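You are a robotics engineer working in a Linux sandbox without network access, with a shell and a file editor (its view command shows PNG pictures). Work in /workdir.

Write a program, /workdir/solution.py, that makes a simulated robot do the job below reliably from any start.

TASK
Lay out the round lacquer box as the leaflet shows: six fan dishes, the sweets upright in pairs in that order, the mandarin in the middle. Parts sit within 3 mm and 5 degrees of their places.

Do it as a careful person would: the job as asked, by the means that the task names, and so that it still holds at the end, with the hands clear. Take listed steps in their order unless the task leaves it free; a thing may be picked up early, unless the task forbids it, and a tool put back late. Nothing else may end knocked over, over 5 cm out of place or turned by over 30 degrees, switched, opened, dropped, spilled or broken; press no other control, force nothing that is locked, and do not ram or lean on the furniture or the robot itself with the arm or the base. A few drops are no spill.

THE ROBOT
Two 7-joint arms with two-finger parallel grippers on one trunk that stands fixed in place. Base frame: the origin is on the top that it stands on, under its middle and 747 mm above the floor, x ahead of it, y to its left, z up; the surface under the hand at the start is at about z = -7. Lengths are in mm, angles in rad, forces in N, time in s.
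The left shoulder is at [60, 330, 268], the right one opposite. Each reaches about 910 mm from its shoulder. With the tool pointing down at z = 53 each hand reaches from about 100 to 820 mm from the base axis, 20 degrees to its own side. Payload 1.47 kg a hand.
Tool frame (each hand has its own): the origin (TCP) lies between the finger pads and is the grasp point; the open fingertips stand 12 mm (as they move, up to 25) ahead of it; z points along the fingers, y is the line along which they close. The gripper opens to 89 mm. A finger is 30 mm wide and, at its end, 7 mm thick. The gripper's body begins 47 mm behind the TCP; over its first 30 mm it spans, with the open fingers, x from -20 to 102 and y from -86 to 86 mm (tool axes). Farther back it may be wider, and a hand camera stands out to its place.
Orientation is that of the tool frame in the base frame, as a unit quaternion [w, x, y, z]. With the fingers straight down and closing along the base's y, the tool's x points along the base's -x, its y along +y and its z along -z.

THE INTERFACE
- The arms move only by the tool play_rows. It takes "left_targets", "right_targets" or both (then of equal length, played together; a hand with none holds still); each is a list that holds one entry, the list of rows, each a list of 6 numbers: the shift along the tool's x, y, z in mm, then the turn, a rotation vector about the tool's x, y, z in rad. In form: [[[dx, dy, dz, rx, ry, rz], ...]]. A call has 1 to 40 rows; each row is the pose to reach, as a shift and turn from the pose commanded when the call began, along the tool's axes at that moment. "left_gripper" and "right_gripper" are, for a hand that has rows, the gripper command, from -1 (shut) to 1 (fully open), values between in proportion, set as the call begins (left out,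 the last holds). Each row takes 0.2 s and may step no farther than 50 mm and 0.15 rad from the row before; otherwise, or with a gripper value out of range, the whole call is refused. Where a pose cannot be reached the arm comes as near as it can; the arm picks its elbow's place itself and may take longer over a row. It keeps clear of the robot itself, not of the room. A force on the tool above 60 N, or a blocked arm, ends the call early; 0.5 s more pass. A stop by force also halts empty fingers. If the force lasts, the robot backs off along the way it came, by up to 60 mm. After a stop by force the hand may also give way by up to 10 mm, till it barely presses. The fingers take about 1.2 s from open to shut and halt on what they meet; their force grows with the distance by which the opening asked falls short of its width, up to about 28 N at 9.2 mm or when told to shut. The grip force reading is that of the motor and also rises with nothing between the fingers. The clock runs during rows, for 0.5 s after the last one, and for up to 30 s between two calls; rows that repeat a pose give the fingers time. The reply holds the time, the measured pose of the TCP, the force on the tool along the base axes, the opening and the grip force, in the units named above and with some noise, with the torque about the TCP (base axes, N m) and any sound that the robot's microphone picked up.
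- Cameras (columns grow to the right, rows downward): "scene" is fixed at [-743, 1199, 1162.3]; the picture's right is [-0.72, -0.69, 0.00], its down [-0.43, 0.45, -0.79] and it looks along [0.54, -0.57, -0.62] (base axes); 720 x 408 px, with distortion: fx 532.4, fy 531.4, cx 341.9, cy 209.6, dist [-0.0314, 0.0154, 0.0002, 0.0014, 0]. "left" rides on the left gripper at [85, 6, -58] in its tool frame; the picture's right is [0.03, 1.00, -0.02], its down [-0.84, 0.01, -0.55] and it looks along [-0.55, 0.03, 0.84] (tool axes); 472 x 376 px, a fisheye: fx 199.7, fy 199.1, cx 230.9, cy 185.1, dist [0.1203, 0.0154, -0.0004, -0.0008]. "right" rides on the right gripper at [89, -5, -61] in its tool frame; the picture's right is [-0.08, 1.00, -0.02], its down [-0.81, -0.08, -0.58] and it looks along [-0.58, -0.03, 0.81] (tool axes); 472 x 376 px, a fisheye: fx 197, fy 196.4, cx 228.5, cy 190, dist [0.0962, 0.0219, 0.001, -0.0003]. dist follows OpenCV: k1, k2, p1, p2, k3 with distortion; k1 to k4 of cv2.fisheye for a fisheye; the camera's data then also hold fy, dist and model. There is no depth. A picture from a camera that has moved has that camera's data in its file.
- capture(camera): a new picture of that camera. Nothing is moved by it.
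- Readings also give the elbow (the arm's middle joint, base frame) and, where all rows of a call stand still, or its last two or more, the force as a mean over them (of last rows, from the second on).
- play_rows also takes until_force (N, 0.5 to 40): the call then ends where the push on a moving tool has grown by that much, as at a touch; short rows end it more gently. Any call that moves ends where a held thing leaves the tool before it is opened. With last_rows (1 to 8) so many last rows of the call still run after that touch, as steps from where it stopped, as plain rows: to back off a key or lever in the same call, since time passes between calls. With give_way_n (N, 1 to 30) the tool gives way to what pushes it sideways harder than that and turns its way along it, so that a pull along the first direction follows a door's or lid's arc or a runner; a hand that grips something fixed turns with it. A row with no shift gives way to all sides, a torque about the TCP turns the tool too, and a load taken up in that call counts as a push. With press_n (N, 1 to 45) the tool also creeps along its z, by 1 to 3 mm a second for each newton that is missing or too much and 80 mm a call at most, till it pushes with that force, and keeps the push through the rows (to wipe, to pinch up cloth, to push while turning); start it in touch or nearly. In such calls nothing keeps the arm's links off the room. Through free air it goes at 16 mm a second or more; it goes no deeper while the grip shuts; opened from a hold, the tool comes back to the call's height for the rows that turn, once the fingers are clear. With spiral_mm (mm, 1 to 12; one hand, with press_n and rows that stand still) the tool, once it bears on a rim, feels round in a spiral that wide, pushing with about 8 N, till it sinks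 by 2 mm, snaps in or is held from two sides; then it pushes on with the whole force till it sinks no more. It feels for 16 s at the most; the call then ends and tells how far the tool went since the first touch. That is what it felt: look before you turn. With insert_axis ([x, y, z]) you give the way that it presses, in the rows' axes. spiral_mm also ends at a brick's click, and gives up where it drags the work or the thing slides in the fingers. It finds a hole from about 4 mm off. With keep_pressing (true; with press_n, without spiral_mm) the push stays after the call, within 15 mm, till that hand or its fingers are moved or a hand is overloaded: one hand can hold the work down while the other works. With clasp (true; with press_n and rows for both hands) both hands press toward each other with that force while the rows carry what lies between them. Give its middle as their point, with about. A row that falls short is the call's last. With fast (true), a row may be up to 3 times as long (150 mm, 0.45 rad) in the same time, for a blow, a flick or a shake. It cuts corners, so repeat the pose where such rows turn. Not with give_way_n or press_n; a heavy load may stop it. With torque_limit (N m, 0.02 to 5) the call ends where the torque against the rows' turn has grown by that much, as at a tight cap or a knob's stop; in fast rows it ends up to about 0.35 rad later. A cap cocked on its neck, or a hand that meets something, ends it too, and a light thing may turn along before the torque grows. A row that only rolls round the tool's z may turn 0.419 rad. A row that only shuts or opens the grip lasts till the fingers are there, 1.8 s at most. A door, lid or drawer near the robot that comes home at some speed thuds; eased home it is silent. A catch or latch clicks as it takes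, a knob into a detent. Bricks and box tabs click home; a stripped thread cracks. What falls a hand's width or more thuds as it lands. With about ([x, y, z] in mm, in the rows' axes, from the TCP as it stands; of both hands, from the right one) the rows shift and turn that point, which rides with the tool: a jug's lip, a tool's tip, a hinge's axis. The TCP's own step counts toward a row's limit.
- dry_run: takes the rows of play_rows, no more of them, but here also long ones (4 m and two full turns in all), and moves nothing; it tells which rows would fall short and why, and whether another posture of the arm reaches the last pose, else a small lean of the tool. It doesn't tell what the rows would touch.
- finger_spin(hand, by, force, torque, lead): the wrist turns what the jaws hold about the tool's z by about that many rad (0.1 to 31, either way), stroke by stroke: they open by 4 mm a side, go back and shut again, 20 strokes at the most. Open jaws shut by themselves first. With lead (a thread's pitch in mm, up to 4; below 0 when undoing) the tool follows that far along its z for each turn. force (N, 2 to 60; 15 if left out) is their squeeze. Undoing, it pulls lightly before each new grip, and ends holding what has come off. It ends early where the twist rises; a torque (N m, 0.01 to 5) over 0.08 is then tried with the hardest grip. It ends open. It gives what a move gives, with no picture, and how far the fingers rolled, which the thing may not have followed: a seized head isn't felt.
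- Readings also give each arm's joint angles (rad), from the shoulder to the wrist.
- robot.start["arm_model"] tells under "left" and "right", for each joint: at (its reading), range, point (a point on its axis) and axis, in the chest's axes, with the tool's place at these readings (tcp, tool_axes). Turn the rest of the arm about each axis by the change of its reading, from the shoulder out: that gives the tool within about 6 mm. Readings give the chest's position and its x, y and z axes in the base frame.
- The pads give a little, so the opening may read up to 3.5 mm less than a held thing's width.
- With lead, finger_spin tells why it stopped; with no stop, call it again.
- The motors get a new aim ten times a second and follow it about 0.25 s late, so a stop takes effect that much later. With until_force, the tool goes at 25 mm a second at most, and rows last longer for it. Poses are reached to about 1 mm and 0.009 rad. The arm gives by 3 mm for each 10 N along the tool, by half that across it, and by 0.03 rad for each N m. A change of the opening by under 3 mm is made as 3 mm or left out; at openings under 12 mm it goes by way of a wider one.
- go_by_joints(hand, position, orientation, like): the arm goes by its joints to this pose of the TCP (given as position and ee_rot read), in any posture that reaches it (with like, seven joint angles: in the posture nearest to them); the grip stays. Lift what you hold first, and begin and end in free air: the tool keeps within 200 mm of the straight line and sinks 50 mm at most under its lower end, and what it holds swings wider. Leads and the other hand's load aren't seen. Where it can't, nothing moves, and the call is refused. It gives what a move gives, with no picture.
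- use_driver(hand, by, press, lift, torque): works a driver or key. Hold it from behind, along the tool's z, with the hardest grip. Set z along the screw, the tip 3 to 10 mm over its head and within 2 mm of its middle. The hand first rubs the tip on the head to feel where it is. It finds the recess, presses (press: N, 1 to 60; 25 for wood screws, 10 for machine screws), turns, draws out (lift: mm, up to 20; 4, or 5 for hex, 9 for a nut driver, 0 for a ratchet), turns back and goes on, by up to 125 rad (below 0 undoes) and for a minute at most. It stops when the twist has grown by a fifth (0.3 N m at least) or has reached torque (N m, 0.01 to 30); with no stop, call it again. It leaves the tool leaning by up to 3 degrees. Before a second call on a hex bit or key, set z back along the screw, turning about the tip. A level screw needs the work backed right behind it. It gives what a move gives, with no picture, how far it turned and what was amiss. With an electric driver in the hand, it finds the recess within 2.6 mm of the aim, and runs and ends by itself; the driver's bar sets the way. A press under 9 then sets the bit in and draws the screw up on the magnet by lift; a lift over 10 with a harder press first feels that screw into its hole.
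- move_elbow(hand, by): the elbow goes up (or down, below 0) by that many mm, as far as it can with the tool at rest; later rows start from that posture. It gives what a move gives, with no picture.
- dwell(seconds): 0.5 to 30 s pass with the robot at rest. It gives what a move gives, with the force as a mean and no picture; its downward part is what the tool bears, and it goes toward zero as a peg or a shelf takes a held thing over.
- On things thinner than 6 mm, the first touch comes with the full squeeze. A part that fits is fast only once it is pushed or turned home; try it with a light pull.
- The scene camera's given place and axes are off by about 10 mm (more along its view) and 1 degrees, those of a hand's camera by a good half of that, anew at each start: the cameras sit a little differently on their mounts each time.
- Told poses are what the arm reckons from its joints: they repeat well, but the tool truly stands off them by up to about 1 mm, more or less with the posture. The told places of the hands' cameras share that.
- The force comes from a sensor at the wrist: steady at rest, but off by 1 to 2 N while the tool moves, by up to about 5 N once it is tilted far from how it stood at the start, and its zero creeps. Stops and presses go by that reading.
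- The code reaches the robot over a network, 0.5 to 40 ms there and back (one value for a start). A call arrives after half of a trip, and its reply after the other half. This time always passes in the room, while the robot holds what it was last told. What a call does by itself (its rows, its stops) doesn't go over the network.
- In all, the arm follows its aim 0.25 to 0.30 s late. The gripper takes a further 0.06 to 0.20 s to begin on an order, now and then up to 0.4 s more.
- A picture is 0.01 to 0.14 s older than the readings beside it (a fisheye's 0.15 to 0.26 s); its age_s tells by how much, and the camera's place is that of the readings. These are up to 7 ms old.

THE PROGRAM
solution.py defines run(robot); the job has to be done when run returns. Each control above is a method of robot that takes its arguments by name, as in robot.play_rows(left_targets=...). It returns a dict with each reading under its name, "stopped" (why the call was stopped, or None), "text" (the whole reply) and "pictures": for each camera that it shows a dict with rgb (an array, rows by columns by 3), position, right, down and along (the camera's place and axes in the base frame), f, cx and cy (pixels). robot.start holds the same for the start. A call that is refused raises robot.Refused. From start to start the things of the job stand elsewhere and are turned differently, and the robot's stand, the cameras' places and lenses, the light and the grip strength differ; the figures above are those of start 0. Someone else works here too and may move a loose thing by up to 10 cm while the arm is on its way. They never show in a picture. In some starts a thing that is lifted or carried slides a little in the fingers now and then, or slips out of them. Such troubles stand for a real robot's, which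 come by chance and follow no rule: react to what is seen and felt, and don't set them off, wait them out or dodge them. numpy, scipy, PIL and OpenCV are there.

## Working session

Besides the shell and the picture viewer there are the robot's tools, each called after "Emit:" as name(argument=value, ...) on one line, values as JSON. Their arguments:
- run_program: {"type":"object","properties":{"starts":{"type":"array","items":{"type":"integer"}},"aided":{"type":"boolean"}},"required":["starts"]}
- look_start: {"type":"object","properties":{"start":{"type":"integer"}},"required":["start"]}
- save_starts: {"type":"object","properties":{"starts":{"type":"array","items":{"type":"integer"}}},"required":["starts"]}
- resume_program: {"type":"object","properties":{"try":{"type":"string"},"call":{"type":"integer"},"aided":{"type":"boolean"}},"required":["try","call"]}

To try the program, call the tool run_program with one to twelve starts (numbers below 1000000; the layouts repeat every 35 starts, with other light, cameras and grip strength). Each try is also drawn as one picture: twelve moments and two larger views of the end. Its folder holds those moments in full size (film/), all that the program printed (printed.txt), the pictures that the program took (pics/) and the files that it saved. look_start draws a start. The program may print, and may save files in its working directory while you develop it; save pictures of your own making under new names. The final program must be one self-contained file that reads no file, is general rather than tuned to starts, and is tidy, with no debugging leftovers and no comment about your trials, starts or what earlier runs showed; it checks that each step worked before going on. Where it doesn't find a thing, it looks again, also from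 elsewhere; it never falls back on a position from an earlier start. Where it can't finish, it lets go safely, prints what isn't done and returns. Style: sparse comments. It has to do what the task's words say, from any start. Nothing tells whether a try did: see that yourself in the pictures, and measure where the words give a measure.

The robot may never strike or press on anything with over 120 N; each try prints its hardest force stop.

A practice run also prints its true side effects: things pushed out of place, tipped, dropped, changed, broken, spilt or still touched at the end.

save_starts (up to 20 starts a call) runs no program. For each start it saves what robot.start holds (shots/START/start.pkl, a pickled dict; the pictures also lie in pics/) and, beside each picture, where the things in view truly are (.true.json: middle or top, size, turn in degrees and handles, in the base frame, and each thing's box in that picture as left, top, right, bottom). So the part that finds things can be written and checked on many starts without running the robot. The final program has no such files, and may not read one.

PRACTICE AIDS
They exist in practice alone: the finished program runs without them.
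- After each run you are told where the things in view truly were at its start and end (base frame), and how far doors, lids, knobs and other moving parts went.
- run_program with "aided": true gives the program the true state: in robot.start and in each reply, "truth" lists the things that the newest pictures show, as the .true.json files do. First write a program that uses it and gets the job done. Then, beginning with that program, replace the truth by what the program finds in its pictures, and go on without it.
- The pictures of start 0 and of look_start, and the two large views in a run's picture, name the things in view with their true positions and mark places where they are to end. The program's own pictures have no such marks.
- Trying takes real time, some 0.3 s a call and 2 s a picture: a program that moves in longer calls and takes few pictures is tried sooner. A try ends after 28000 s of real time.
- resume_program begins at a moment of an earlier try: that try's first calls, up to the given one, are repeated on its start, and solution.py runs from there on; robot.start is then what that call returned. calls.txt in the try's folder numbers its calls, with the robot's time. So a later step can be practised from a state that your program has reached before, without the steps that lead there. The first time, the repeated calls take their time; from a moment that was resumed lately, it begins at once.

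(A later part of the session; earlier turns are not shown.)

```bash
cd /workdir && cat src/f_scene.py
```

```text
class Scene:
    """What is known of the table: the box, the parts of the set, and the room around them."""

    def __init__(self):
        self.box = self.tray = self.room = self.first_yaw = self.first_room = None
        self.white = np.array([-0.15, 0.2])
        self.things = []

    def placed(self, key):
        return next((thing for thing in self.things if thing.place == key), None)

    def loose(self, kind):
        return [thing for thing in self.things if thing.kind == kind and thing.place is None]

    def dishes_in_box(self):
        return [thing for thing in self.things if thing.kind == "dish" and thing.place is not None]

    def unseen(self, kinds):
        """One entry for each part of these kinds whose whereabouts are not known."""
        known = [thing.kind for thing in self.things]
        return [kind for kind in kinds for _ in range(len(PLACES[kind]) - known.count(kind))]

    def parts(self, near, without=None, reach=190):
        return [thing for thing in self.things if thing is not without and span(thing.at - near) < reach]

    def bodies(self, near, without=None, reach=190):
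        return [body for body in (self.box, self.tray) if body] + self.parts(near, without, reach)

    def tray_gap(self, points):
        return self.tray.level_gap(points) if self.tray else np.full(points.shape[:-1], 999.0)

    def set_gap(self, points, without=None):
        """Level distance from the box and the parts."""
        gap = span(points - self.box.at) - BOX_RADIUS * self.box.scale
        for thing in self.things:
            if thing is not without:
                gap = np.minimum(gap, thing.distance(points * [1, 1, 0] + (thing.at[2] + 2) * UP))
        return gap

    def covered(self, points, margin=0.0):
        return np.min([self.set_gap(points), self.tray_gap(points), stand_gap(points * [1, 1, 0])], 0) < margin

    def in_box(self, at):
        return span(at - self.box.at) < BOX_RADIUS * self.box.scale

    def astray(self, thing):
        """Whether a part has to go to a free spot before it can be put in its place."""
        off_limits = self.tray_gap(thing.at) > 0 if thing.kind in SWEETS else self.in_box(thing.at)
        return thing.place is None and (off_limits or thing.tipped or thing.at[2] > self.floor(thing.at) + 1)

    def floor(self, at):
        """The height at which a round thing stands at this place."""
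        height = TRAY_FLOOR if self.tray_gap(at) < 0 else 0.0
        if self.in_box(at):
            height = BOX_FLOOR + DISH_FLOOR * (span(at - self.box.at) > DISH_INNER * self.box.scale)
        return height * self.box.scale

    def target(self, key):
        """A part in its place. A sweet's place lies halfway between what the box and its dish say."""
        target = self.box.place(key)
        dish = self.placed(key[:1]) if len(key) == 2 else None
        if dish:
            cell = self.box.place(key[:1])
            by_dish = dish.at + turned(target.at - cell.at, dish.yaw - cell.yaw)
            target.at[:2] = (target.at + by_dish)[:2] / 2
        return target

    def move_box(self, box):
        for thing in self.things:
            if self.in_box(thing.at):
                thing.at = box.at + turned(thing.at - self.box.at, box.yaw - self.box.yaw)
                thing.yaw += box.yaw - self.box.yaw
        self.box = box

    def track_box(self, views, held=()):
        """Fit the box anew; False if it is not about where it was."""
        dishes = [dish for dish in self.dishes_in_box() if dish.place not in [thing.place for thing in held]]
        lines, past = box_lines(self.box, dishes), self.parts(self.box.at) + list(held)
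        box, share = fit_box(views, self.box, lines, past)
        if share < 0.85:
            box, share = best_fit([(box, share + 0.02)] + seek_box(views, self.box, lines, (-6, -3, 0, 3, 6), past))
        if share > 0.6:
            self.move_box(box)
        return share > 0.6

    def locate_box(self, views):
        """Fit the box, also if it has been moved; its cells keep their numbers."""
        lines, fits = box_lines(self.box, self.dishes_in_box()), []
        for at in box_spots(views, self.box, lines):
            fits += seek_box(views, replace(self.box, at=at), lines, range(-24, 25, 4))
        box, share = best_fit(fits)
        if share > 0.5:
            self.move_box(box)
        return self.track_box(views)

    def track(self, views, thing):
        """Fit a part anew; False if it is not about where it was. Sightings of one that has stood still are averaged."""
        past = self.bodies(thing.at, thing, 130)
        if thing.tipped:
            return True
        if thing.kind == "dish":
            fitted, share = fit_dish(views, thing, past, (3, 2) if thing.place else (8, 5, 3, 2.5))
            found = share > 0.65
        else:
            fitted, share = fit_round(views, thing, past)
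            least = MANDARIN_CONTRAST if thing.shape is MANDARIN else SWEET_CONTRAST
            found = share > 0.58 and contrast(views, fitted) > least and colour_misfit(views, fitted, self.white) < 6
        if found:
            thing.sightings = 1 + thing.sightings * (thing.place is not None and span(fitted.at - thing.at) < 2.5)
            weight = 1 / min(thing.sightings, 4)
            thing.at, thing.yaw = thing.at + weight * (fitted.at - thing.at), thing.yaw + weight * (fitted.yaw - thing.yaw)
        return found

    def unsettle(self):
        for thing in self.things:
            thing.sightings = 0

    def in_rolling_range(self, points):
        """Whether a sweet can have got to these places; what stood there from the first is something else."""
        distance = np.minimum(span(points - self.box.at) - BOX_RADIUS, self.tray_gap(points))
        return (distance < 220) & (self.first_room.gap(points * [1, 1, 0]) > 0)

    def vacancy(self, kind, around, reach):
        """A test for the places around here at which there may be a further part of this kind."""
        known = [thing.at for thing in self.things if kind == "dish" or thing.kind != "dish"]

        def vacant(points):
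            apart = np.min([span(points - at) for at in known] + [stand_gap(points + 20 * UP) + 15], 0)
            free = (span(points - around) < reach + 10) & (apart > 18)
            return free & (self.in_rolling_range(points) if kind in SWEETS else self.room.gap(points + 140 * UP) > 0)
        return vacant

    def detect(self, views, kinds, around, reach):
        """Forget the loose parts of these kinds around a place, and find those that stand there afresh."""
        self.things = [thing for thing in self.things if thing.kind not in kinds or self.in_box(thing.at) or span(thing.at - around) > reach]
        scale, missing, vacant = self.box.scale, self.unseen(kinds), self.vacancy(kinds[0], around, reach)
        if "dish" in missing:
            self.things += find_dishes(views, scale, self.covered, vacant)[:len(missing)]
        elif missing:
            spots = find_rounds(views, missing, scale, around, reach + 40, self.floor, vacant)
            if len(missing) > 6 and len(spots) > 6:
                self.white = np.median([colours_of(views, fits[0])[1, :2] for fits in spots[:10]], 0)
            self.things += name_rounds(views, spots, self.white)

    def guesses(self, views, kind, around, reach):
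        """What may be a missing part of this kind, however it lies; best first."""
        if kind == "dish":
            known = [thing for thing in self.things if thing.kind == kind]
            fits = [fit_dish(best_views(views, spot.at), spot, fallen=True) for spot in rim_spots(views, self.box.scale, around, reach, known)]
            return [dish for dish, share in sorted(fits, key=lambda fit: -fit[1]) if share > 0.65]
        spots = find_rounds(views, [kind], self.box.scale, around, reach + 40, self.floor, self.vacancy(kind, around, reach), 0.2)
        costs = {thing: unlikeness(views, thing, self.white) for thing, in spots}
        return sorted((thing for thing in costs if costs[thing] < 7), key=costs.get)

    def confirm(self, views, guess, eye):
        """Fit a guess at any height on the line of sight to it, and keep it if it is what it seemed."""
        past, sight = self.bodies(guess.at, None, 130), (eye - guess.middle) / (eye - guess.middle)[2]
        guesses = [guess] + [replace(guess, at=guess.at + (height - guess.at[2]) * sight, up=UP) for height in range(0, 46, 5)]
        if guess.kind == "dish":
            thing, share = lie_of_dish(views, guesses[:8:2])
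            if share > 0.6 and all(np.linalg.norm(thing.at - other.at) > 12 for other in self.things if other.kind == "dish"):
                self.adopt(thing, min(self.floor(thing.at), BOX_FLOOR * thing.scale), 0 if thing.tipped else 2.5)
            return
        thing, share = lie_of_round(views, guesses, past)
        floor, room = self.floor(thing.at), nearest_gap(past, thing.middle[None])[0]
        if share > 0.42 and room > 7 and thing.at[2] > floor - 3 and colour_misfit(views[:1], thing, self.white) < 4:
            if thing.shape is BALL:
                thing = lie_of_ball(views, thing, past, thing.at[2] - floor - 1.3 * self.in_box(thing.at))
            elif thing.shape is COOKIE:
                thing = lie_of_cookie(views, thing, past, floor)
            self.adopt(thing, floor, 5.0)

    def adopt(self, thing, floor, doubt):
        """Take a part into the scene: on the floor if it is within doubt of that, and in a free place if it is near one."""
        if thing.lowest < floor + doubt:
            thing.at[2] += floor - thing.lowest
            misses = {key: span(self.target(key).at - thing.at) for key in PLACES[thing.kind] if not self.placed(key)}
            thing.place = min((key for key in misses if misses[key] < 28 and not thing.tipped), key=misses.get, default=None)
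        self.things.append(thing)
```

```bash
cd /workdir && cat src/g_plan.py
```

```text
TILTS, BACK_TILTS = (0.0, 0.2, 0.35, 0.5, 0.65, 0.85), (-0.3, -0.45)
ROLLING_TILTS = (-0.45, -0.25, 0.0, 0.3, 0.6, 0.85, 1.05)
HOVER, CARRY = 60.0, 47.0
COST_LIMIT, HEMMED_IN_LIMIT = 14.0, 45.0
CRAMPED, VERY_CRAMPED = 3.0, 9.0


@dataclass(frozen=True, eq=False)
class Grasp:
    """How a part sits in the hand: its foot from the TCP and its yaw, both against the tool's yaw."""
    tilt: float
    offset: np.ndarray
    turn: float
    width: float
    tight: float
    loose: float
    cost: float

    def poses(self, hand, at, yaws):
        return hand.poses(at - turned(self.offset, yaws), yaws, self.tilt)

    def held(self, thing, tcp, yaw):
        return replace(thing, at=tcp + turned(self.offset, yaw), yaw=yaw + self.turn)


@dataclass(eq=False)
class Move:
    cost: float
    hand: Hand
    thing: Thing
    grasp: Grasp
    opening: float
    pick: np.ndarray
    target: Thing
    put: np.ndarray
    is_push: bool = False
    rolled: Grasp = None

    def end_near(self, pose):
        return min(self.pick, self.put, key=lambda end: span(end - pose))


def tilt_cost(tilt):
    return 2 * tilt + 10 * excess(tilt - 0.6)


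def round_grasps(thing, to_box):
    """Sweets are held near one end of the pads, which keeps the fingers off the side wall of their dish.

    On the way to a free spot they may also be held by the pads' corners, which then stay above the rim of the tray.
    """
    shape, scale = thing.shape, thing.scale
    width = shape.width * scale
    tight, loose = width - shape.squeeze, width + (8 if shape is MANDARIN else 1.3)
    for tilt in TILTS:
        for along in (0,) if shape is MANDARIN and tilt < 0.3 else (-9,) if tilt else (-8, 8):
            edge, rib = np.array([[along, 0, 0], [-RIB_HALF, 0, -RIB_START]] + tip_ahead(tight) * UP) @ tool_axes(0, tilt).T
            height = shape.grip_height * scale
            if shape is not MANDARIN:
                height = min(height, (DISH_HEIGHT - DISH_FLOOR) * scale - rib[2] + edge[2])
            yield Grasp(tilt, edge - height * UP, 0.0, width, tight, loose, tilt_cost(tilt))
        if tilt and shape is not MANDARIN and not to_box:
            corner = tool_axes(0, tilt) @ [-PLATE_HALF, 0, tip_ahead(tight)]
            offset = corner - [1.2 / np.tan(2 * tilt), 0, (TRAY_HEIGHT - TRAY_FLOOR) * scale + 0.3]
            yield Grasp(tilt, offset, 0.0, width, tight, loose, tilt_cost(tilt) + 1)


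def push_grasps(ball):
    """A ball against one pad, which stays above the rim of the dish."""
    width = BALL_AT_RIM * ball.scale
    for tilt, opening, side in product(TILTS, (width + 8, 70 * ball.scale, FULLY_OPEN), (-1, 1)):
        for along in (-11.5,) if tilt else (-8, 0, 8):
            points = [[along, side * (opening - width) / 2, 0], [-PLATE_HALF, 0, 0]] + tip_ahead(opening) * UP
            middle, low = points @ tool_axes(0, tilt).T
            offset = np.r_[middle[:2], low[2] - 0.5 - (DISH_HEIGHT - DISH_FLOOR) * ball.scale]
            yield Grasp(tilt, offset, -side * np.pi / 2, opening, opening, opening, tilt_cost(tilt) + abs(along) / 30)


def drag_grasps(cookie, opening=13.0):
    """A cookie under the fingertips, which press on it lightly."""
    for tilt, turn in product(TILTS, np.radians(np.arange(0, 360, 30))):
        touch = tool_axes(0, tilt) @ [-PLATE_HALF if tilt else 0, 0, tip_ahead(opening)]
        yield Grasp(tilt, touch - (COOKIE.height * cookie.scale - 1.7) * UP, turn, opening, opening, opening, tilt_cost(tilt))


def tip_grasps(sweet, along, depth, tilts, width=None):
    """A fallen sweet at the very tips, which reach to `depth` below its middle; it stays there as the hand leans."""
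    width = width or np.sqrt((sweet.shape.width * sweet.scale) ** 2 - 4 * min(depth, 0) ** 2)
    tight = width - sweet.shape.squeeze - (0.4 if depth > 0 else 0.7)
    return [Grasp(tilt, tool_axes(0, tilt) @ [along, 0, tip_ahead(tight) - depth] + sweet.at - sweet.middle, 0.0,
                  width, tight, width + 8, excess(-depth) / 3) for tilt in tilts]


def fallen_holds(sweet):
    """Yaws with their grasps: about its middle, or else by what stands above the rim of a dish."""
    yaws = bearing(sweet.up) + np.radians(np.arange(0, 360, 15))
    slant, is_ball = np.abs(unit(yaws + np.pi / 2) @ sweet.up), sweet.shape is BALL
    for along, depth in product((-8, 4), (2, -3)):
        yield yaws[slant < (0.72 if is_ball else 0.4)], tip_grasps(sweet, along, depth, ROLLING_TILTS)
    depth = np.clip(sweet.middle[2] - (BOX_FLOOR + DISH_HEIGHT) * sweet.scale - 0.8, -8, 2)
    for along in (-11, 11):
        if is_ball:
            yield yaws[slant < 0.72], tip_grasps(sweet, along, depth, [0.0])
        elif slant.max() > 0.9:
            yield yaws[slant > 0.99 * slant.max()], tip_grasps(sweet, along / 2, depth - 1, [0.0], COOKIE.height * sweet.scale + 1)


def dish_grasps(dish, to_box):
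    """Across the dish, or else by one wall; on the way to the box, only by what will stand above it."""
    scale, deep = dish.scale, 9.0 if to_box else 13.0
    holds = [([-1.1, 0, DISH_HEIGHT], 0.0, 60.7, deep, 0.0)]
    holds += [(RIM_POINTS[k], bearing(RIM_NORMALS[k]), 5.0, depth, 3.5 if to_box else 2.0)
              for k, depth in ((7, deep), (15, deep), (23, deep), (54, 12.0), (73, 12.0))]
    for (point, closing, width, depth, cost), tilt in product(holds, TILTS if to_box else TILTS + BACK_TILTS):
        slope, way = max(np.tan(abs(tilt)), 1e-6), np.copysign(1, tilt)
        to_middle = (scale * depth * slope - min(30 * np.cos(tilt), scale * depth / slope)) / 2
        on_rim = tool_axes(0, tilt) @ [-way * PLATE_HALF, 0, tip_ahead(scale * width - 2)] + [way * to_middle, 0, scale * depth]
        point = dish.tip(dish.at + scale * turned(point, dish.yaw)) - dish.at
        for turn in (np.pi / 2 - closing, -np.pi / 2 - closing):
            yield Grasp(tilt, on_rim - turned(point, turn - dish.yaw), turn, scale * width, scale * width - 10,
                        scale * width + 7, cost + 3 * abs(tilt) + 15 * excess(slope - depth / 30))


def shortfall(gaps, wanted, leeway):
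    return (excess(wanted - gaps.min(-1)) / leeway) ** 2


def stretch(hand, at):
    """How far a place is outside the ring in which a hand can take any roll."""
    return excess(np.abs(span(at - hand.base) - 440) - 190) / 15 + hand.trespass(at) / 5


def finger_points(opening):
    return np.concatenate(gripper_parts(opening)[:2])


def cheapest(moves):
    return min((move.cost for move in moves), default=np.inf)


def dearer(moves, by):
    return [replace(move, cost=move.cost + by) for move in moves]


class Planner:
    """Chooses hand, grasp, place and route by one cost: strain on the arm and nearness to anything."""

    def __init__(self, scene, hands):
        self.scene, self.hands = scene, hands
        self.failed = []
        self.cramp_limit = VERY_CRAMPED

    def risk(self, hand, poses, opening, bodies=()):
        bulk = hand.carried(poses, hand_bulk(opening))
        return (hand.strain(poses) + shortfall(stand_gap(bulk, hand.side), 16, 6) + shortfall(bulk[..., 2], 25, 4)
                + shortfall(nearest_gap(bodies, bulk, 10.0), 10, 3) + shortfall(self.scene.room.gap(bulk), 20, 9))

    def finger_risk(self, hand, poses, opening, bodies, wanted, leeway):
        fingers = hand.carried(poses, finger_points(opening))
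        gaps = np.minimum(nearest_gap(bodies, fingers, wanted), stand_gap(fingers))
        return shortfall(gaps, wanted, leeway) + shortfall(gaps, 0, 0.25) + shortfall(span(fingers - hand.base), 88, 4)

    @staticmethod
    def misgiving(hand, poses, failed, breadth=1.0):
        """A cost for poses like those that have already failed."""
        return sum(weight * np.exp(-(((poses - pose) / [20, 20, 60, 0.3, 0.1] / breadth) ** 2).sum(-1))
                   for other, pose, weight in failed if other is hand)

    def route(self, hand, start, goal, opening, level, load=None, without=None):
        """Waypoints to a goal, at least as high as `level`, turning where there is room to."""
        a, b = hand.to_polar(start), hand.to_polar(goal)
        routes = []
        for lift in (0, 35, 80, 160, 230):
            up, over = (at_height(end, max(end[2], min(level + lift, HIGH))) for end in (a, b))
            routes.append([up, up, over, over])
            for share in (0.0, 0.5, 1.0):
                radius, azimuth = a[:2] + share * (b[:2] - a[:2])
                for via, lean in product((np.clip(radius, 280, 560), 260, 380, 500), (1, 0) if max(a[4], b[4]) > 0.4 else (1,)):
                    routes.append([up, *(np.r_[via, azimuth, end[2:4], lean * end[4]] for end in (up, over)), over])
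        routes = hand.from_polar(np.array([[a, *route, b] for route in routes]))
        points = finger_points(opening)[::8] if load is None else load
        bodies = self.scene.bodies(start[:3], without, 2000)
        lengths = hand.effort(routes[:, :-1], routes[:, 1:]).sum(1) / 20
        lengths += excess(routes[:, 1, 2] - level) / (300 if load is None else 80)

        def risk(poses):
            low = hand.carried(poses, points)
            gaps = np.minimum(nearest_gap(bodies, low, 5.0), stand_gap(low, hand.side) - 5)
            return self.risk(hand, poses, opening) + shortfall(gaps, 5, 1.5) + shortfall(self.scene.room.gap(low), 10, 6)

        at_ends = risk(np.array([start, goal]))
        best, choice = np.inf, 0
        for index in np.argsort(lengths, kind="stable"):
            if lengths[index] < best:
                poses = hand.between(routes[index, :-1], routes[index, 1:], np.linspace(0, 1, 13)[1:]).reshape(-1, 5)
                excused = [cost * (span(poses - end) < 25) for cost, end in zip(at_ends, (start, goal))]
                cost = lengths[index] + excess(risk(poses) - np.maximum(*excused)).max()
                best, choice = min((best, choice), (cost, index))
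        return list(routes[choice, 1:])

    def carry_route(self, hand, thing, grasp, start, put):
        level = max(CARRY * thing.scale, thing.at[2] + 15) + 15 * thing.tipped - grasp.offset[2]
        outline = RIM_POINTS[::3] * [1, 1, 0] if thing.kind == "dish" else thing.shape.radius * CIRCLE[::6]
        load = (grasp.offset + thing.scale * turned(outline, grasp.turn)) @ tool_axes(0, grasp.tilt)
        start = at_height(start, max(level, start[2]))
        return [start] + self.route(hand, start, at_height(put, level), grasp.width, level, load, thing)

    def stands(self, hand, ideal):
        """Poses beside some ideal ones from which to take a picture, and their costs."""
        shifts = np.concatenate([np.zeros((1, 3))] + [reach * CIRCLE[::9] for reach in (35, 80, 140, 210)])
        poses = ideal[:, None] + np.pad(shifts, ((0, 0), (0, 2)))
        costs = self.risk(hand, poses, FULLY_OPEN) + stretch(hand, poses[..., :3]) / 4 + span(shifts) / 60
        costs += shortfall(self.scene.room.gap(hand.carried(poses, lattice([-15, 15], [-50, 0, 50], [20]).reshape(-1, 3))), 10, 6)
        return poses.reshape(-1, 5), costs.ravel()

    def viewpoints(self, hand, at, height, turn):
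        """Poses from which the hand's camera looks down on a place, past the fingers, and their costs."""
        yaws = turn + np.linspace(0, 2 * np.pi, 12, endpoint=False)
        ideal = hand.poses(at * [1, 1, 0] + height * UP - tool_axes(yaws, 0.3) @ hand.mount[0], yaws, 0.3)
        poses, costs = self.stands(hand, ideal)
        sights = normalised(at - hand.carried(poses, hand.mount[0][None])[:, 0])
        low_in_picture = (sights * (hand.frame(poses) @ hand.mount[1][:, 1])).sum(1)
        return poses, costs + (excess(low_in_picture + 0.1) / 0.06) ** 2

    def picks(self, hand, thing, grasp, yaws):
        """The poses at which a part can be taken, with the best opening for each and its cost."""
        poses, bodies = grasp.poses(hand, thing.at, yaws), self.scene.bodies(thing.at, thing)
        openings = grasp.width + np.array([14, 8, 3])
        costs = np.array([self.finger_risk(hand, poses, opening, bodies, wanted, 1.2) + cost
                          for opening, wanted, cost in zip(openings, (3.0, 2.5, 0.5), (0, 0.4, 4))])
        cost = (costs.min(0) + self.finger_risk(hand, poses, grasp.width, bodies, 0.0, 1.0)
                + self.risk(hand, poses, openings[0], bodies) + self.misgiving(hand, poses, self.failed))
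        return poses, openings[costs.argmin(0)], cost

    def puts(self, hand, thing, grasp, target):
        """The poses at which a part can be let go, and their costs."""
        bodies = self.scene.bodies(target.at, thing)
        if target.place and thing.kind != "dish":
            flips = [0, np.pi] if grasp.tilt else [np.pi * (grasp.offset[0] < 0)]
            flip, askew, inward, aside = lattice(flips, np.radians(np.arange(-16, 17, 4)), np.arange(0.5, 3.1, 0.5),
                                                 [0.4, 1.2]).reshape(-1, 4).T
            to_wall = target.yaw + target.place[1] * np.pi / 2
            at = target.at - inward[:, None] * unit(target.yaw) - aside[:, None] * unit(to_wall)
            poses = grasp.poses(hand, at, to_wall + askew + flip)
            rib = tool_axes(0, grasp.tilt)[2] @ [-RIB_HALF, 0, tip_ahead(grasp.tight) - RIB_START]
            poses = at_height(poses, target.at[2] + (DISH_HEIGHT - DISH_FLOOR) * thing.scale - rib)
            cost = (self.finger_risk(hand, raised(poses, 2.5), grasp.tight, bodies, 2.5, 1.0) + 0.1 * inward ** 2
                    + self.finger_risk(hand, raised(poses, 1.5), grasp.loose, bodies, 1.0, 1.0) + 0.3 * aside ** 2)
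        else:
            yaws = np.array([target.yaw - grasp.turn]) if target.place else np.radians(np.arange(0, 360, 30))
            poses = grasp.poses(hand, target.at, yaws)
            cost = self.finger_risk(hand, poses, grasp.loose, bodies, 1.0, 0.8)
        return poses, cost + self.risk(hand, poses, grasp.loose, bodies) + self.misgiving(hand, poses, self.failed)

    def push_poses(self, hand, sweet, grasp, target, yaws):
        """Where pushes begin and end, and how far from its target each leaves the sweet."""
        ways = unit(yaws + grasp.turn)
        ends = sweet.at + excess(ways @ (target.at - sweet.at))[..., None] * ways
        starts = sweet.at - (2.0 if grasp.width > sweet.extent else 0.6) * ways
        return grasp.poses(hand, starts, yaws), grasp.poses(hand, ends, yaws), span(ends - target.at)

    def pushes(self, sweet, target):
        """Ways to slide a sweet nearer to a place."""
        moves, bodies, error = [], self.scene.bodies(sweet.at, sweet, 150), target.at - sweet.at
        is_flat = sweet.shape is COOKIE and span(sweet.up) < 0.3
        for hand, grasp in product(self.hands, drag_grasps(sweet) if is_flat else push_grasps(sweet)):
            yaws = bearing(error) - grasp.turn + np.radians(np.arange(-56, 57, 7))
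            starts, ends, rests = self.push_poses(hand, sweet, grasp, target, yaws)
            useful = (rests < span(error) - 0.4) & (hand.strain(starts) < COST_LIMIT)
            if useful.any():
                starts, ends = starts[useful], ends[useful]
                costs = (grasp.cost + 5 * rests[useful] / span(error) + self.risk(hand, starts, grasp.loose, bodies)
                         + self.misgiving(hand, starts, self.failed) + hand.effort(hand.pose, starts) / 40)
                for poses, leeway in ((starts, 0.8), (ends, 1.2)):
                    costs += self.finger_risk(hand, raised(poses, 1.5), grasp.loose, bodies, 2.0, leeway)
                moves += [Move(cost, hand, sweet, grasp, grasp.loose, start, target, end, True)
                          for cost, start, end in zip(costs, starts, ends) if cost < COST_LIMIT]
        return moves

    def cramp(self, at):
        """How awkward a place is for both hands."""
        nearest = min(span(at - hand.base) for hand in self.hands)
        return min(stretch(hand, at) for hand in self.hands) + excess(200 - nearest) / 10

    def handy_turn(self, keys):
        """The turn of the box that brings the first of these places to hand, and the next ones if it can."""
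        box = self.scene.box

        def cost(turn):
            cramps = np.array([self.cramp(replace(box, yaw=box.yaw + turn).place(key).at) for key in keys])
            later = np.minimum(cramps / self.cramp_limit, 1) @ 0.7 ** np.arange(len(keys))
            return 2 * cramps[0] + 3 * later + 0.4 * (abs(turn) + abs(box.yaw + turn - self.scene.first_yaw))

        return min(np.radians([k for k in range(-120, 121, 15) if abs(k) > 15]), key=cost)

    def arc(self, hand, dish, grasp, turn):
        """The poses by which a dish takes the box round with it."""
        box, turns = self.scene.box, np.linspace(0, turn, int(abs(turn) / 0.3) + 2)
        way = grasp.poses(hand, box.at + turned(dish.at - box.at, turns), dish.yaw + turns - grasp.turn)
        way[:, 3] = np.unwrap(way[:, 3])
        return way

    def box_turns(self, turn):
        """Ways to turn the box where it stands, with a dish for a handle, by preference an empty one."""
        scene, moves = self.scene, []
        for hand, dish in product(self.hands, scene.dishes_in_box()):
            for grasp in (grasp for grasp in dish_grasps(dish, True) if grasp.width > 20):
                way = self.arc(hand, dish, grasp, turn)
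                _, (opening,), (cost,) = self.picks(hand, dish, grasp, np.array([dish.yaw - grasp.turn]))
                cost += (self.risk(hand, way, opening) + self.misgiving(hand, way, self.failed))[1:].max()
                cost += grasp.cost + len(scene.parts(dish.at, dish, 35))
                moves.append(Move(cost, hand, dish, grasp, opening, way[0], replace(dish, yaw=dish.yaw + turn), way[-1], True))
        return [move for move in moves if move.cost < COST_LIMIT]

    def spare_places(self, thing, targets):
        """Free spots, on the table or for a sweet on the tray, from where some hand can go on to the box."""
        scene, spots = self.scene, level_grid(0, step=12).reshape(-1, 3)
        room = {"dish": 75, "mandarin": 50}.get(thing.kind, 30)
        if thing.kind in SWEETS:
            gaps = np.where(scene.tray_gap(spots) < -30, scene.set_gap(spots, thing), 0)
        else:
            gaps = np.min([scene.set_gap(spots, thing), scene.tray_gap(spots), stand_gap(spots), scene.room.gap(spots)], 0)

        onward = np.min([stretch(hand, spots) + min(stretch(hand, target.at) for target in targets)
                         for hand in self.hands], 0)
        costs = onward + excess(room - gaps) + span(spots - thing.at) / 200 + 99 * (span(spots - thing.at) < 25)
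        places = []
        while len(places) < 5 and gaps[costs.argmin()] > room - 6:
            spot = spots[costs.argmin()]
            places.append(replace(thing, at=spot + scene.floor(spot) * UP, place=None, up=UP))
            costs[span(spots - spot) < 50] = np.inf
        return places

    def moves(self, things, targets, limit=COST_LIMIT):
        """Ways to bring one of the parts to one of the targets."""
        moves = []
        for hand, thing in product(self.hands, things):
            is_dish = thing.kind == "dish"
            for grasp in (dish_grasps if is_dish else round_grasps)(thing, targets[0].place):
                yaws = np.array([thing.yaw - grasp.turn]) if is_dish else np.radians(np.arange(0, 360, 7.5))
                yaws = yaws[self.risk(hand, grasp.poses(hand, thing.at, yaws), grasp.width) < COST_LIMIT]
                if not len(yaws) or grasp.cost > COST_LIMIT:
                    continue
                picks, openings, pick_costs = self.picks(hand, thing, grasp, yaws)
                pick_costs += grasp.cost + hand.effort(hand.pose, picks) / 150 + span(thing.at - hand.base) / 1500
                for target in targets if pick_costs.min() < limit else []:
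                    puts, put_costs = self.puts(hand, thing, grasp, target)
                    costs = pick_costs[:, None] + put_costs + hand.effort(picks[:, None], puts) / 80
                    moves += [Move(costs[k].min(), hand, thing, grasp, openings[k], picks[k], target, puts[costs[k].argmin()])
                              for k in np.argsort(costs.min(1))[:8]]
        return [move for move in moves if move.cost < limit]

    def plan(self, things, targets):
        """Moves to a target and, where these are all awkward, to a handier spot first."""
        moves = self.moves(things, targets)
        for thing in things if cheapest(moves) > 5 else []:
            limit = HEMMED_IN_LIMIT if thing.kind in SWEETS and thing.place is None else COST_LIMIT
            for spare in self.spare_places(thing, targets):
                onward = self.moves([spare], targets)
                moves += dearer(self.moves([thing], [spare], limit), cheapest(onward) + 1) if onward else []
        return moves

    def rolls(self, sweet, places):
        """Ways to set a tipped sweet down more upright, by leaning the hand that holds it."""
        moves, unavoidable = [], max(np.arccos(sweet.up[2]) - 1.5, 0.15)
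        for hand, (yaws, grasps) in product(self.hands, fallen_holds(sweet)):
            ends = [min(((place, *put) for place in places for put in zip(*self.puts(hand, sweet, grasp, place))), key=lambda end: end[2])
                    for grasp in grasps]
            for grasp in grasps:
                picks, openings, pick_costs = self.picks(hand, sweet, grasp, yaws)
                pick_costs += shortfall(hand.carried(picks, finger_points(grasp.tight))[..., 2], self.scene.floor(sweet.at), 0.3)
                for rolled, (place, put, cost) in zip(grasps, ends):
                    lean = excess(np.arccos(0.999 * sweet.up @ hand.frame(picks) @ tool_axes(0, rolled.tilt)[2]) - unavoidable)
                    costs = grasp.cost + pick_costs + cost + np.minimum(8 * lean, 4 + lean)
                    moves += [Move(costs[k], hand, sweet, grasp, openings[k], picks[k], place, put, rolled=rolled)
                              for k in np.argsort(costs)[:2] if costs[k] < COST_LIMIT]
        return moves

    def removals(self, thing):
        """Ways to bring a part to a free spot, however it lies."""
        places, is_sweet = self.spare_places(thing, [self.scene.box]), thing.kind in SWEETS
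        moves = self.moves([thing], places) if places and not (is_sweet and thing.tipped) else []
        return moves + (dearer(self.rolls(thing, places), 3 * bool(moves)) if places and is_sweet and cheapest(moves) > 3 else [])

    def rescues(self, thing):
        """Ways to remove a fallen part, or else to slide it clear or to remove the sweets that hem it in."""
        scene, moves = self.scene, self.removals(thing)
        tries = sum(span(pose[:3] - thing.at) < 45 for _, pose, _ in self.failed)
        beside = [other for other in scene.parts(thing.at, thing, 45) if other.kind in SWEETS]
        if thing.kind == "dish":
            return sum((self.removals(other) for other in beside if other.at[2] > thing.at[2] - 4), []) or moves
        if thing.kind in SWEETS and cheapest(moves) + 2 * tries > 8:
            spots = thing.middle + 7 * CIRCLE
            clearer = spots[nearest_gap(scene.bodies(thing.at, thing), spots).argmax()]
            moves = dearer(moves + dearer(self.pushes(thing, replace(thing, at=clearer)), 2 if tries % 2 else 8), 2 * tries)
            moves += dearer(sum(map(self.removals, beside), []), 11)
        return moves

    def approach(self, hand, goal):
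        return self.route(hand, hand.pose, goal, hand.opening, min(goal[2], 90)) if self.scene.room else [goal]

    def whole_way(self, move):
        carry = [] if move.is_push else self.carry_route(move.hand, move.thing, move.grasp, move.pick, move.put)
        return self.approach(move.hand, raised(move.pick, HOVER)) + [move.pick] + carry + [move.put]
```

```bash
cd /workdir && sed -n 1,330p src/h_job.py
```

```text
FINAL_SLACK, KNOCKED = 1.6, 6.0
SURVEY_STANDS = ((0.1, 400), (-0.85, 400), (-1.1, 240), (1.5, 240), (1.1, 400), (0.85, 400, 0.55))


class Job:
    def __init__(self, robot):
        self.robot = robot
        self.troubles = Trouble, robot.Refused
        self.hands = [Hand(robot, "right"), Hand(robot, "left")]
        self.scene = Scene()
        self.planner = Planner(self.scene, self.hands)
        self.hand = self.hands[0]
        self.holding = None
        self.hints, self.box_lost = {}, False

    def use(self, hand):
        """Only one hand works at a time; the other waits out of the way."""
        if self.hand.stalled:
            self.straighten()
        if hand is not self.hand:
            self.go(self.hand.rest)
        self.hand = hand
        if hand.contorted:
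            self.straighten()

    def straighten(self):
        """Bring the hand into the open, by a detour if the arm is hemmed in, and set the elbow right."""
        hand, planner, goal = self.hand, self.planner, self.hand.overhead(-0.5, 360)
        if self.scene.room and hand.out_of_reach(planner.approach(hand, goal)) is not None:
            poses, costs = planner.stands(hand, np.array([at_height(hand.pose, height) for height in (90, 200)]))
            for via in poses[np.argsort(costs)[:30]]:
                if hand.out_of_reach(planner.approach(hand, via) + planner.route(hand, via, goal, hand.opening, 90)) is None:
                    self.go(via)
                    break
        self.go(goal)
        with suppress(self.robot.Refused):
            hand.straighten()

    def go(self, goal):
        self.hand.follow(self.planner.approach(self.hand, goal))

    def open_to(self, opening):
        """The jaws do not move by less than 3 mm, so small changes go by way of a wider opening."""
        change = opening - self.hand.opening
        if 0.8 < change < 3 and opening < FULLY_OPEN:
            self.hand.settle_at(opening + 5)
        if not -1.5 < change < 0.8:
            self.hand.open_to(opening)

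    # Looking

    def look_from(self, poses, costs, opening=FULLY_OPEN):
        """A picture from the cheapest of these poses that the hand reaches."""
        hand, refused = self.hand, []
        for _ in range(10):
            pose = poses[np.argmin(costs + self.planner.misgiving(hand, poses, refused, 3.0))]
            if hand.out_of_reach(self.planner.approach(hand, pose) + [raised(pose, 15)]) is None:
                self.go(pose)
                self.open_to(opening)
                return hand.look()
            refused.append((hand, pose, 4.0))
        raise Trouble("no viewpoint is in reach")

    def inspect(self, at, height, turn=0.0):
        """Two pictures from over a place, with the wrist rolled in between."""
        options = {hand: self.planner.viewpoints(hand, at, height, turn) for hand in self.hands}
        self.use(min(options, key=lambda hand: np.sort(options[hand][1])[:6].mean() + 0.5 * (hand is not self.hand)))
        poses, costs = options[self.hand]
        return [self.look_from(poses, costs + weight * np.abs(np.abs(poses[:, 3] - self.hand.pose[3]) - apart))
                for apart, weight in ((0.0, 0.1), (2.0, 2.0))]

    def survey(self, turn):
        """Pictures of the whole table from high up."""
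        views = []
        for hand in self.hands:
            self.use(hand)
            self.go(hand.rest)
            self.open_to(FULLY_OPEN)
            for outward, *stand in SURVEY_STANDS:
                hand.follow([hand.overhead(outward + turn, *stand)])
                views.append(hand.look())
        return views

    def calibrate(self, hand):
        """Find how the hand's camera sits by looking at the box all round, and the table's height by touch."""
        self.use(hand)
        box = self.scene.box
        views = [self.look_from(*self.planner.stands(hand, np.array([[*box.at[:2], *stand]])))
                 for stand in ((180, 2.8, 0.25), (100, 0.8, 0), (100, 2.3, 0), (100, 3.9, 0), (100, 5.5, 0), (170, 4.6, 0.3))]
        for scale in (1.0, 1.06, 0.94):
            at = find_box(views, scale)
            error, box, _ = fit_mount(views, np.zeros(6), Box(box.at if at is None else at, -np.pi / 2, scale), 6, (18, 12, 8, 4))
            box, _ = best_fit(seek_box(views, box, box_lines(box), range(-28, 29, 4)))
            error, box, share = fit_mount(views, error, box, 6, (3, 2))
            if share > 0.7:
                break
        else:
            raise Trouble("the box could not be measured")
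        hand.table = self.feel_table(box)
        hand.mount_error, box, _ = fit_mount(views, error, replace(box, at=box.at * [1, 1, 0]), 0.02, (6, 3, 2, 2))
        self.scene.box = replace(box, yaw=wrapped(box.yaw + np.pi / 2, SIXTH) - np.pi / 2)
        self.open_to(FULLY_OPEN)
        if not self.scene.track_box([hand.look()]):
            raise Trouble("the box has been moved")

    def feel_table(self, box):
        """The table's height in the base frame, from a light touch on the floor of the box."""
        hand, opening = self.hand, 16.0
        reach = BOX_FLOOR * box.scale + tip_ahead(opening)
        places = [box.place(key) for key in PLACES["mandarin"] + PLACES["dish"]]
        poses = np.array([[*place.at + tip_ahead(opening) * UP, np.pi, 0] for place in places])
        for touch in poses[np.argsort(self.planner.risk(hand, poses, opening) + (np.arange(7) > 0))]:
            if hand.out_of_reach(self.planner.approach(hand, raised(touch, 70)) + [raised(touch, -10)]) is None:
                break
        else:
            return self.hands[0].table
        self.go(raised(touch, 70))
        self.open_to(opening)
        hand.follow([raised(touch, 30)])
        felt = hand.lower(raised(touch, 12), 3.0) < 2 and hand.lower(raised(touch, -14), 0.6) > 1.5
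        table = hand.position[2] - reach
        hand.follow([raised(touch, 70)])
        if not felt:
            raise Trouble("the box was not felt where it was seen")
        return table

    def prepare(self, attempt):
        scene, views = self.scene, self.survey(0.07 * attempt)
        at = find_box(views)
        if at is None:
            raise Trouble("the box was not found")
        scene.box, scene.tray, scene.things = Box(at, -np.pi / 2, 1.0), None, []
        for hand in self.hands:
            hand.wood = wood_chroma([view for view in views if view.hand is hand], scene.box)
        scene.tray = find_tray(views, scene.box)
        scene.room = Room(views, scene.covered)
        self.hands.sort(key=lambda hand: span(at - hand.base))
        for hand in self.hands:
            self.calibrate(hand)
        for view in views:
            view.correct(view.hand.mount_error)
        self.map_table(views if span(scene.box.at - at) < 15 else self.survey(0.0))
        scene.first_yaw, scene.first_room = scene.box.yaw, scene.room
        views = self.inspect(scene.tray.at, 240)
        scene.tray = fit_tray(views, scene.tray)
        scene.detect(views, SWEETS, scene.tray.at, 170)

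    def find_box(self, turn=0.0):
        views = self.inspect(self.scene.box.at, 210, turn)
        if not self.scene.locate_box(views):
            raise Trouble("the box was lost from sight")
        self.box_lost = False
        return views

    def map_table(self, views):
        """Find the tray, the parts that stand on the table and the room around them."""
        scene = self.scene
        tray = find_tray(views, scene.box) or scene.tray
        if tray is None:
            raise Trouble("the tray was not found")
        if scene.first_room is None or span(tray.at - scene.tray.at) > 15:
            scene.tray = tray
        for kind in ("dish", "mandarin"):
            scene.detect(views, [kind], scene.box.at, 650)
        for dish in scene.loose("dish"):
            if dish.belief < 0.8:
                scene.detect(self.inspect(dish.at, 270), ["dish"], dish.at, 30)
        scene.things = [thing for thing in scene.things if thing.kind != "dish" or thing.belief > 0.66]
        for fruit in scene.loose("mandarin"):
            if not scene.track(best_views(views, fruit.at), fruit) and not scene.track(self.inspect(fruit.at, 220), fruit):
                scene.things.remove(fruit)
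        scene.room = Room(views, scene.covered)

    def examine(self, guess, eye):
        """Look from above and from all round at what may be a missing part."""
        self.use(min(self.hands, key=lambda hand: stretch(hand, guess.at) + 0.5 * (hand is not self.hand)))
        hand, planner = self.hand, self.planner
        poses, costs = planner.viewpoints(hand, guess.at, 175, 0.0)
        views = [self.look_from(poses, costs + hand.effort(poses, hand.pose) / 8)]
        height = self.scene.floor(guess.at) + (62 if guess.kind in SWEETS else 100)
        for roll in sorted((0.8, 2.35, 3.9, 5.5), reverse=hand.pose[3] > np.pi):
            views.append(self.look_from(*planner.stands(hand, np.array([[*guess.at[:2], height, roll, 0.0]]))))
        self.scene.confirm(views, guess, eye)

    def recognise(self, views, kind, around, reach):
        """Check the known parts around a place, then examine what else is there. True if one of this kind was found."""
        scene, kinds = self.scene, [kind]
        for thing in scene.parts(around, None, min(reach, 110)):
            if not scene.track(views, thing) and not self.measure(thing, self.hand.pose, FULLY_OPEN):
                scene.things.remove(thing)
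                kinds.append(thing.kind)
        scene.unsettle()
        missing = len(scene.unseen([kind]))
        for sought in dict.fromkeys(kinds):
            tried = []
            for guess in scene.guesses(views, sought, around, reach):
                if scene.unseen([sought]) and len(tried) < 3 and all(span(guess.at - at) > 15 for at in tried):
                    tried.append(guess.at)
                    self.examine(guess, best_views(views, guess.at)[0].position)
        return len(scene.unseen([kind])) < missing

    def search(self, kind, attempt):
        """Look for a part where it may have got to, then in the box, on the tray and over the whole table."""
        scene, searched = self.scene, []
        for at in (*self.hints.pop(kind, ()), scene.tray.at, scene.box.at):
            at = scene.box.at if scene.in_box(at) else at
            if all(span(at - other) > 40 for other in searched):
                searched.append(at)
                views = self.find_box(attempt) if scene.in_box(at) else self.inspect(at, 220 + 5 * (attempt % 5), attempt)
                if self.recognise(views, kind, at, 170):
                    return
        views = self.survey(0.07 * (attempt % 4))
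        self.map_table(views)
        if scene.unseen([kind]) and self.recognise(views, kind, scene.box.at, 700):
            scene.room = Room(views, scene.covered)

    def lose(self, thing, *places):
        """Forget a part, so that it is looked for and examined at these places."""
        self.scene.things.remove(thing)
        self.hints[thing.kind] = places

    def follow_box(self, views, held=()):
        if not self.scene.track_box(views, held):
            self.box_lost = True
            raise Trouble("the box is not where it was")

    def measure(self, thing, near, opening):
        """Measure a part and its neighbours from straight above, with the hand near a pose. False if it is gone."""
        scene, hand, views = self.scene, self.hand, []
        poses, costs = self.planner.viewpoints(hand, thing.at, 175, hand.yaw(near))
        for wish in (hand.effort(poses, near) / 8, 2 * np.abs(np.abs(poses[:, 3] - near[3]) - 1.6)):
            views.append(self.look_from(poses, costs + wish, opening))
            if scene.in_box(thing.at):
                self.follow_box(views, [thing])
            for other in sorted(scene.parts(thing.at, thing, 65), key=lambda other: other.kind != "dish"):
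                scene.track(views, other)
            if scene.track(views, thing):
                return True
        return False

    # Moving things

    def choose(self, moves):
        """The cheapest of the moves that the arm can make."""
        planner, refused = self.planner, []
        for _ in range(min(len(moves), 16)):
            move = min(moves, key=lambda m: m.cost + np.sum(planner.misgiving(m.hand, np.array([m.pick, m.put]), refused)))
            moves.remove(move)
            self.use(move.hand)
            short = move.hand.out_of_reach(planner.whole_way(move))
            if short is None:
                planner.failed += refused
                return move
            refused.append((move.hand, move.end_near(short), 4.0))
        planner.failed, planner.cramp_limit = planner.failed + refused if refused else [], CRAMPED
        self.straighten()
        raise Trouble("no grasp is in reach")

    def close_in(self, thing, near, opening):
        if not self.measure(thing, near, opening):
            self.lose(thing, thing.at)
            raise Trouble(f"the {thing.kind} is not where it was")

    def reach_down(self, move, pose, opening):
        """Bring the fingers down beside a part."""
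        self.go(raised(pose, 35))
        self.open_to(opening)
        self.scene.unsettle()
        if self.hand.lower(pose, 2.0) > (3.5 if move.is_push else 2.5):
            self.lose(move.thing, move.thing.at)
            raise Trouble(f"the fingers met something beside the {move.thing.kind}")

    def take(self, move):
        """Look at the part and grip it. False if the move has to be planned anew."""
        hand, thing, grasp, was = move.hand, move.thing, move.grasp, replace(move.thing)
        self.close_in(thing, move.pick, move.opening)
        yaw = hand.yaw(move.pick) + thing.yaw - was.yaw
        (pick,), (opening,), (cost,) = self.planner.picks(hand, thing, grasp, np.array([yaw]))
        if span(thing.at - was.at) > 8 or abs(pick[3] - move.pick[3]) > 0.2 or cost > move.cost + 2:
            return False
        self.reach_down(move, pick, opening)
        if thing.kind in SWEETS:
            tight = hand.pinch(grasp.tight)
            grasp = replace(move.rolled or grasp, tight=tight, loose=max(grasp.loose, tight + 3.1))
        else:
            hand.settle_at(grasp.tight)
        aside = turned(pick[:3] + hand.table * UP - hand.position, -yaw) * [1, 0, 1]
        self.holding = replace(move, pick=pick, grasp=replace(grasp, offset=grasp.offset + aside))
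        if not -7 < hand.opening - grasp.width < 3 or thing.kind == "dish" and not hand.clamps:
            raise Trouble(f"the {thing.kind} is not squarely in the fingers")
        return True

    def carry(self, move):
        """Bring the part over its target. Returns the move as it now has to end."""
        planner, hand, thing, grasp, target = self.planner, move.hand, move.thing, move.grasp, move.target
        hand.follow(planner.carry_route(hand, thing, grasp, hand.pose, move.put), 30.0)
        if target.place is not None:
            self.follow_box([hand.look()], [grasp.held(thing, hand.pose[:3], hand.yaw(hand.pose))])
            target = self.scene.target(target.place)
        puts, costs = planner.puts(hand, thing, grasp, target)
        put = puts[np.argmin(costs + 10 * (puts[:, 3] - move.put[3]) ** 2)]
        hand.follow([at_height(put, hand.pose[2])], 15.0)
        return replace(move, target=target, put=put)

    def seat(self, move, asides, slack):
        """Lower a part till it bears, trying a little aside where it or a finger catches on an edge."""
        hand = self.hand
        above = hand.lower(raised(move.put, 16), 3.0) + 16
        for aside in [[0, 0]] + asides if above < 24 else []:
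            goal = move.put + np.r_[turned(np.r_[aside, 0], move.target.yaw), 0, 0]
            if any(aside):
                hand.follow([raised(hand.pose, 3), raised(goal, above + 3)], 5.0)
            above = hand.lower(raised(goal, -2), 1.2) - 2
            if move.thing.kind == "dish" and not hand.clamps:
                raise Trouble("the dish has slipped out")
            if above < slack:
                return
        raise Trouble(f"the {move.thing.kind} does not go into its place")

    def release_in_dish(self, grasp, scale):
        """Open far enough to free a sweet, but not so far that the dish hangs on the backs of the fingers."""
        hand, room = self.hand, (DISH_OUTER - DISH_INNER - 2 * DISH_WALL) * scale - 2 * PLATE_THICK - 1.1
        for _ in range(3):
            hand.settle_at(grasp.loose)
            if grasp.width < hand.opening < room:
                return
            hand.settle_at(min(grasp.tight, hand.opening - 3))
        hand.settle_at(grasp.loose)
```

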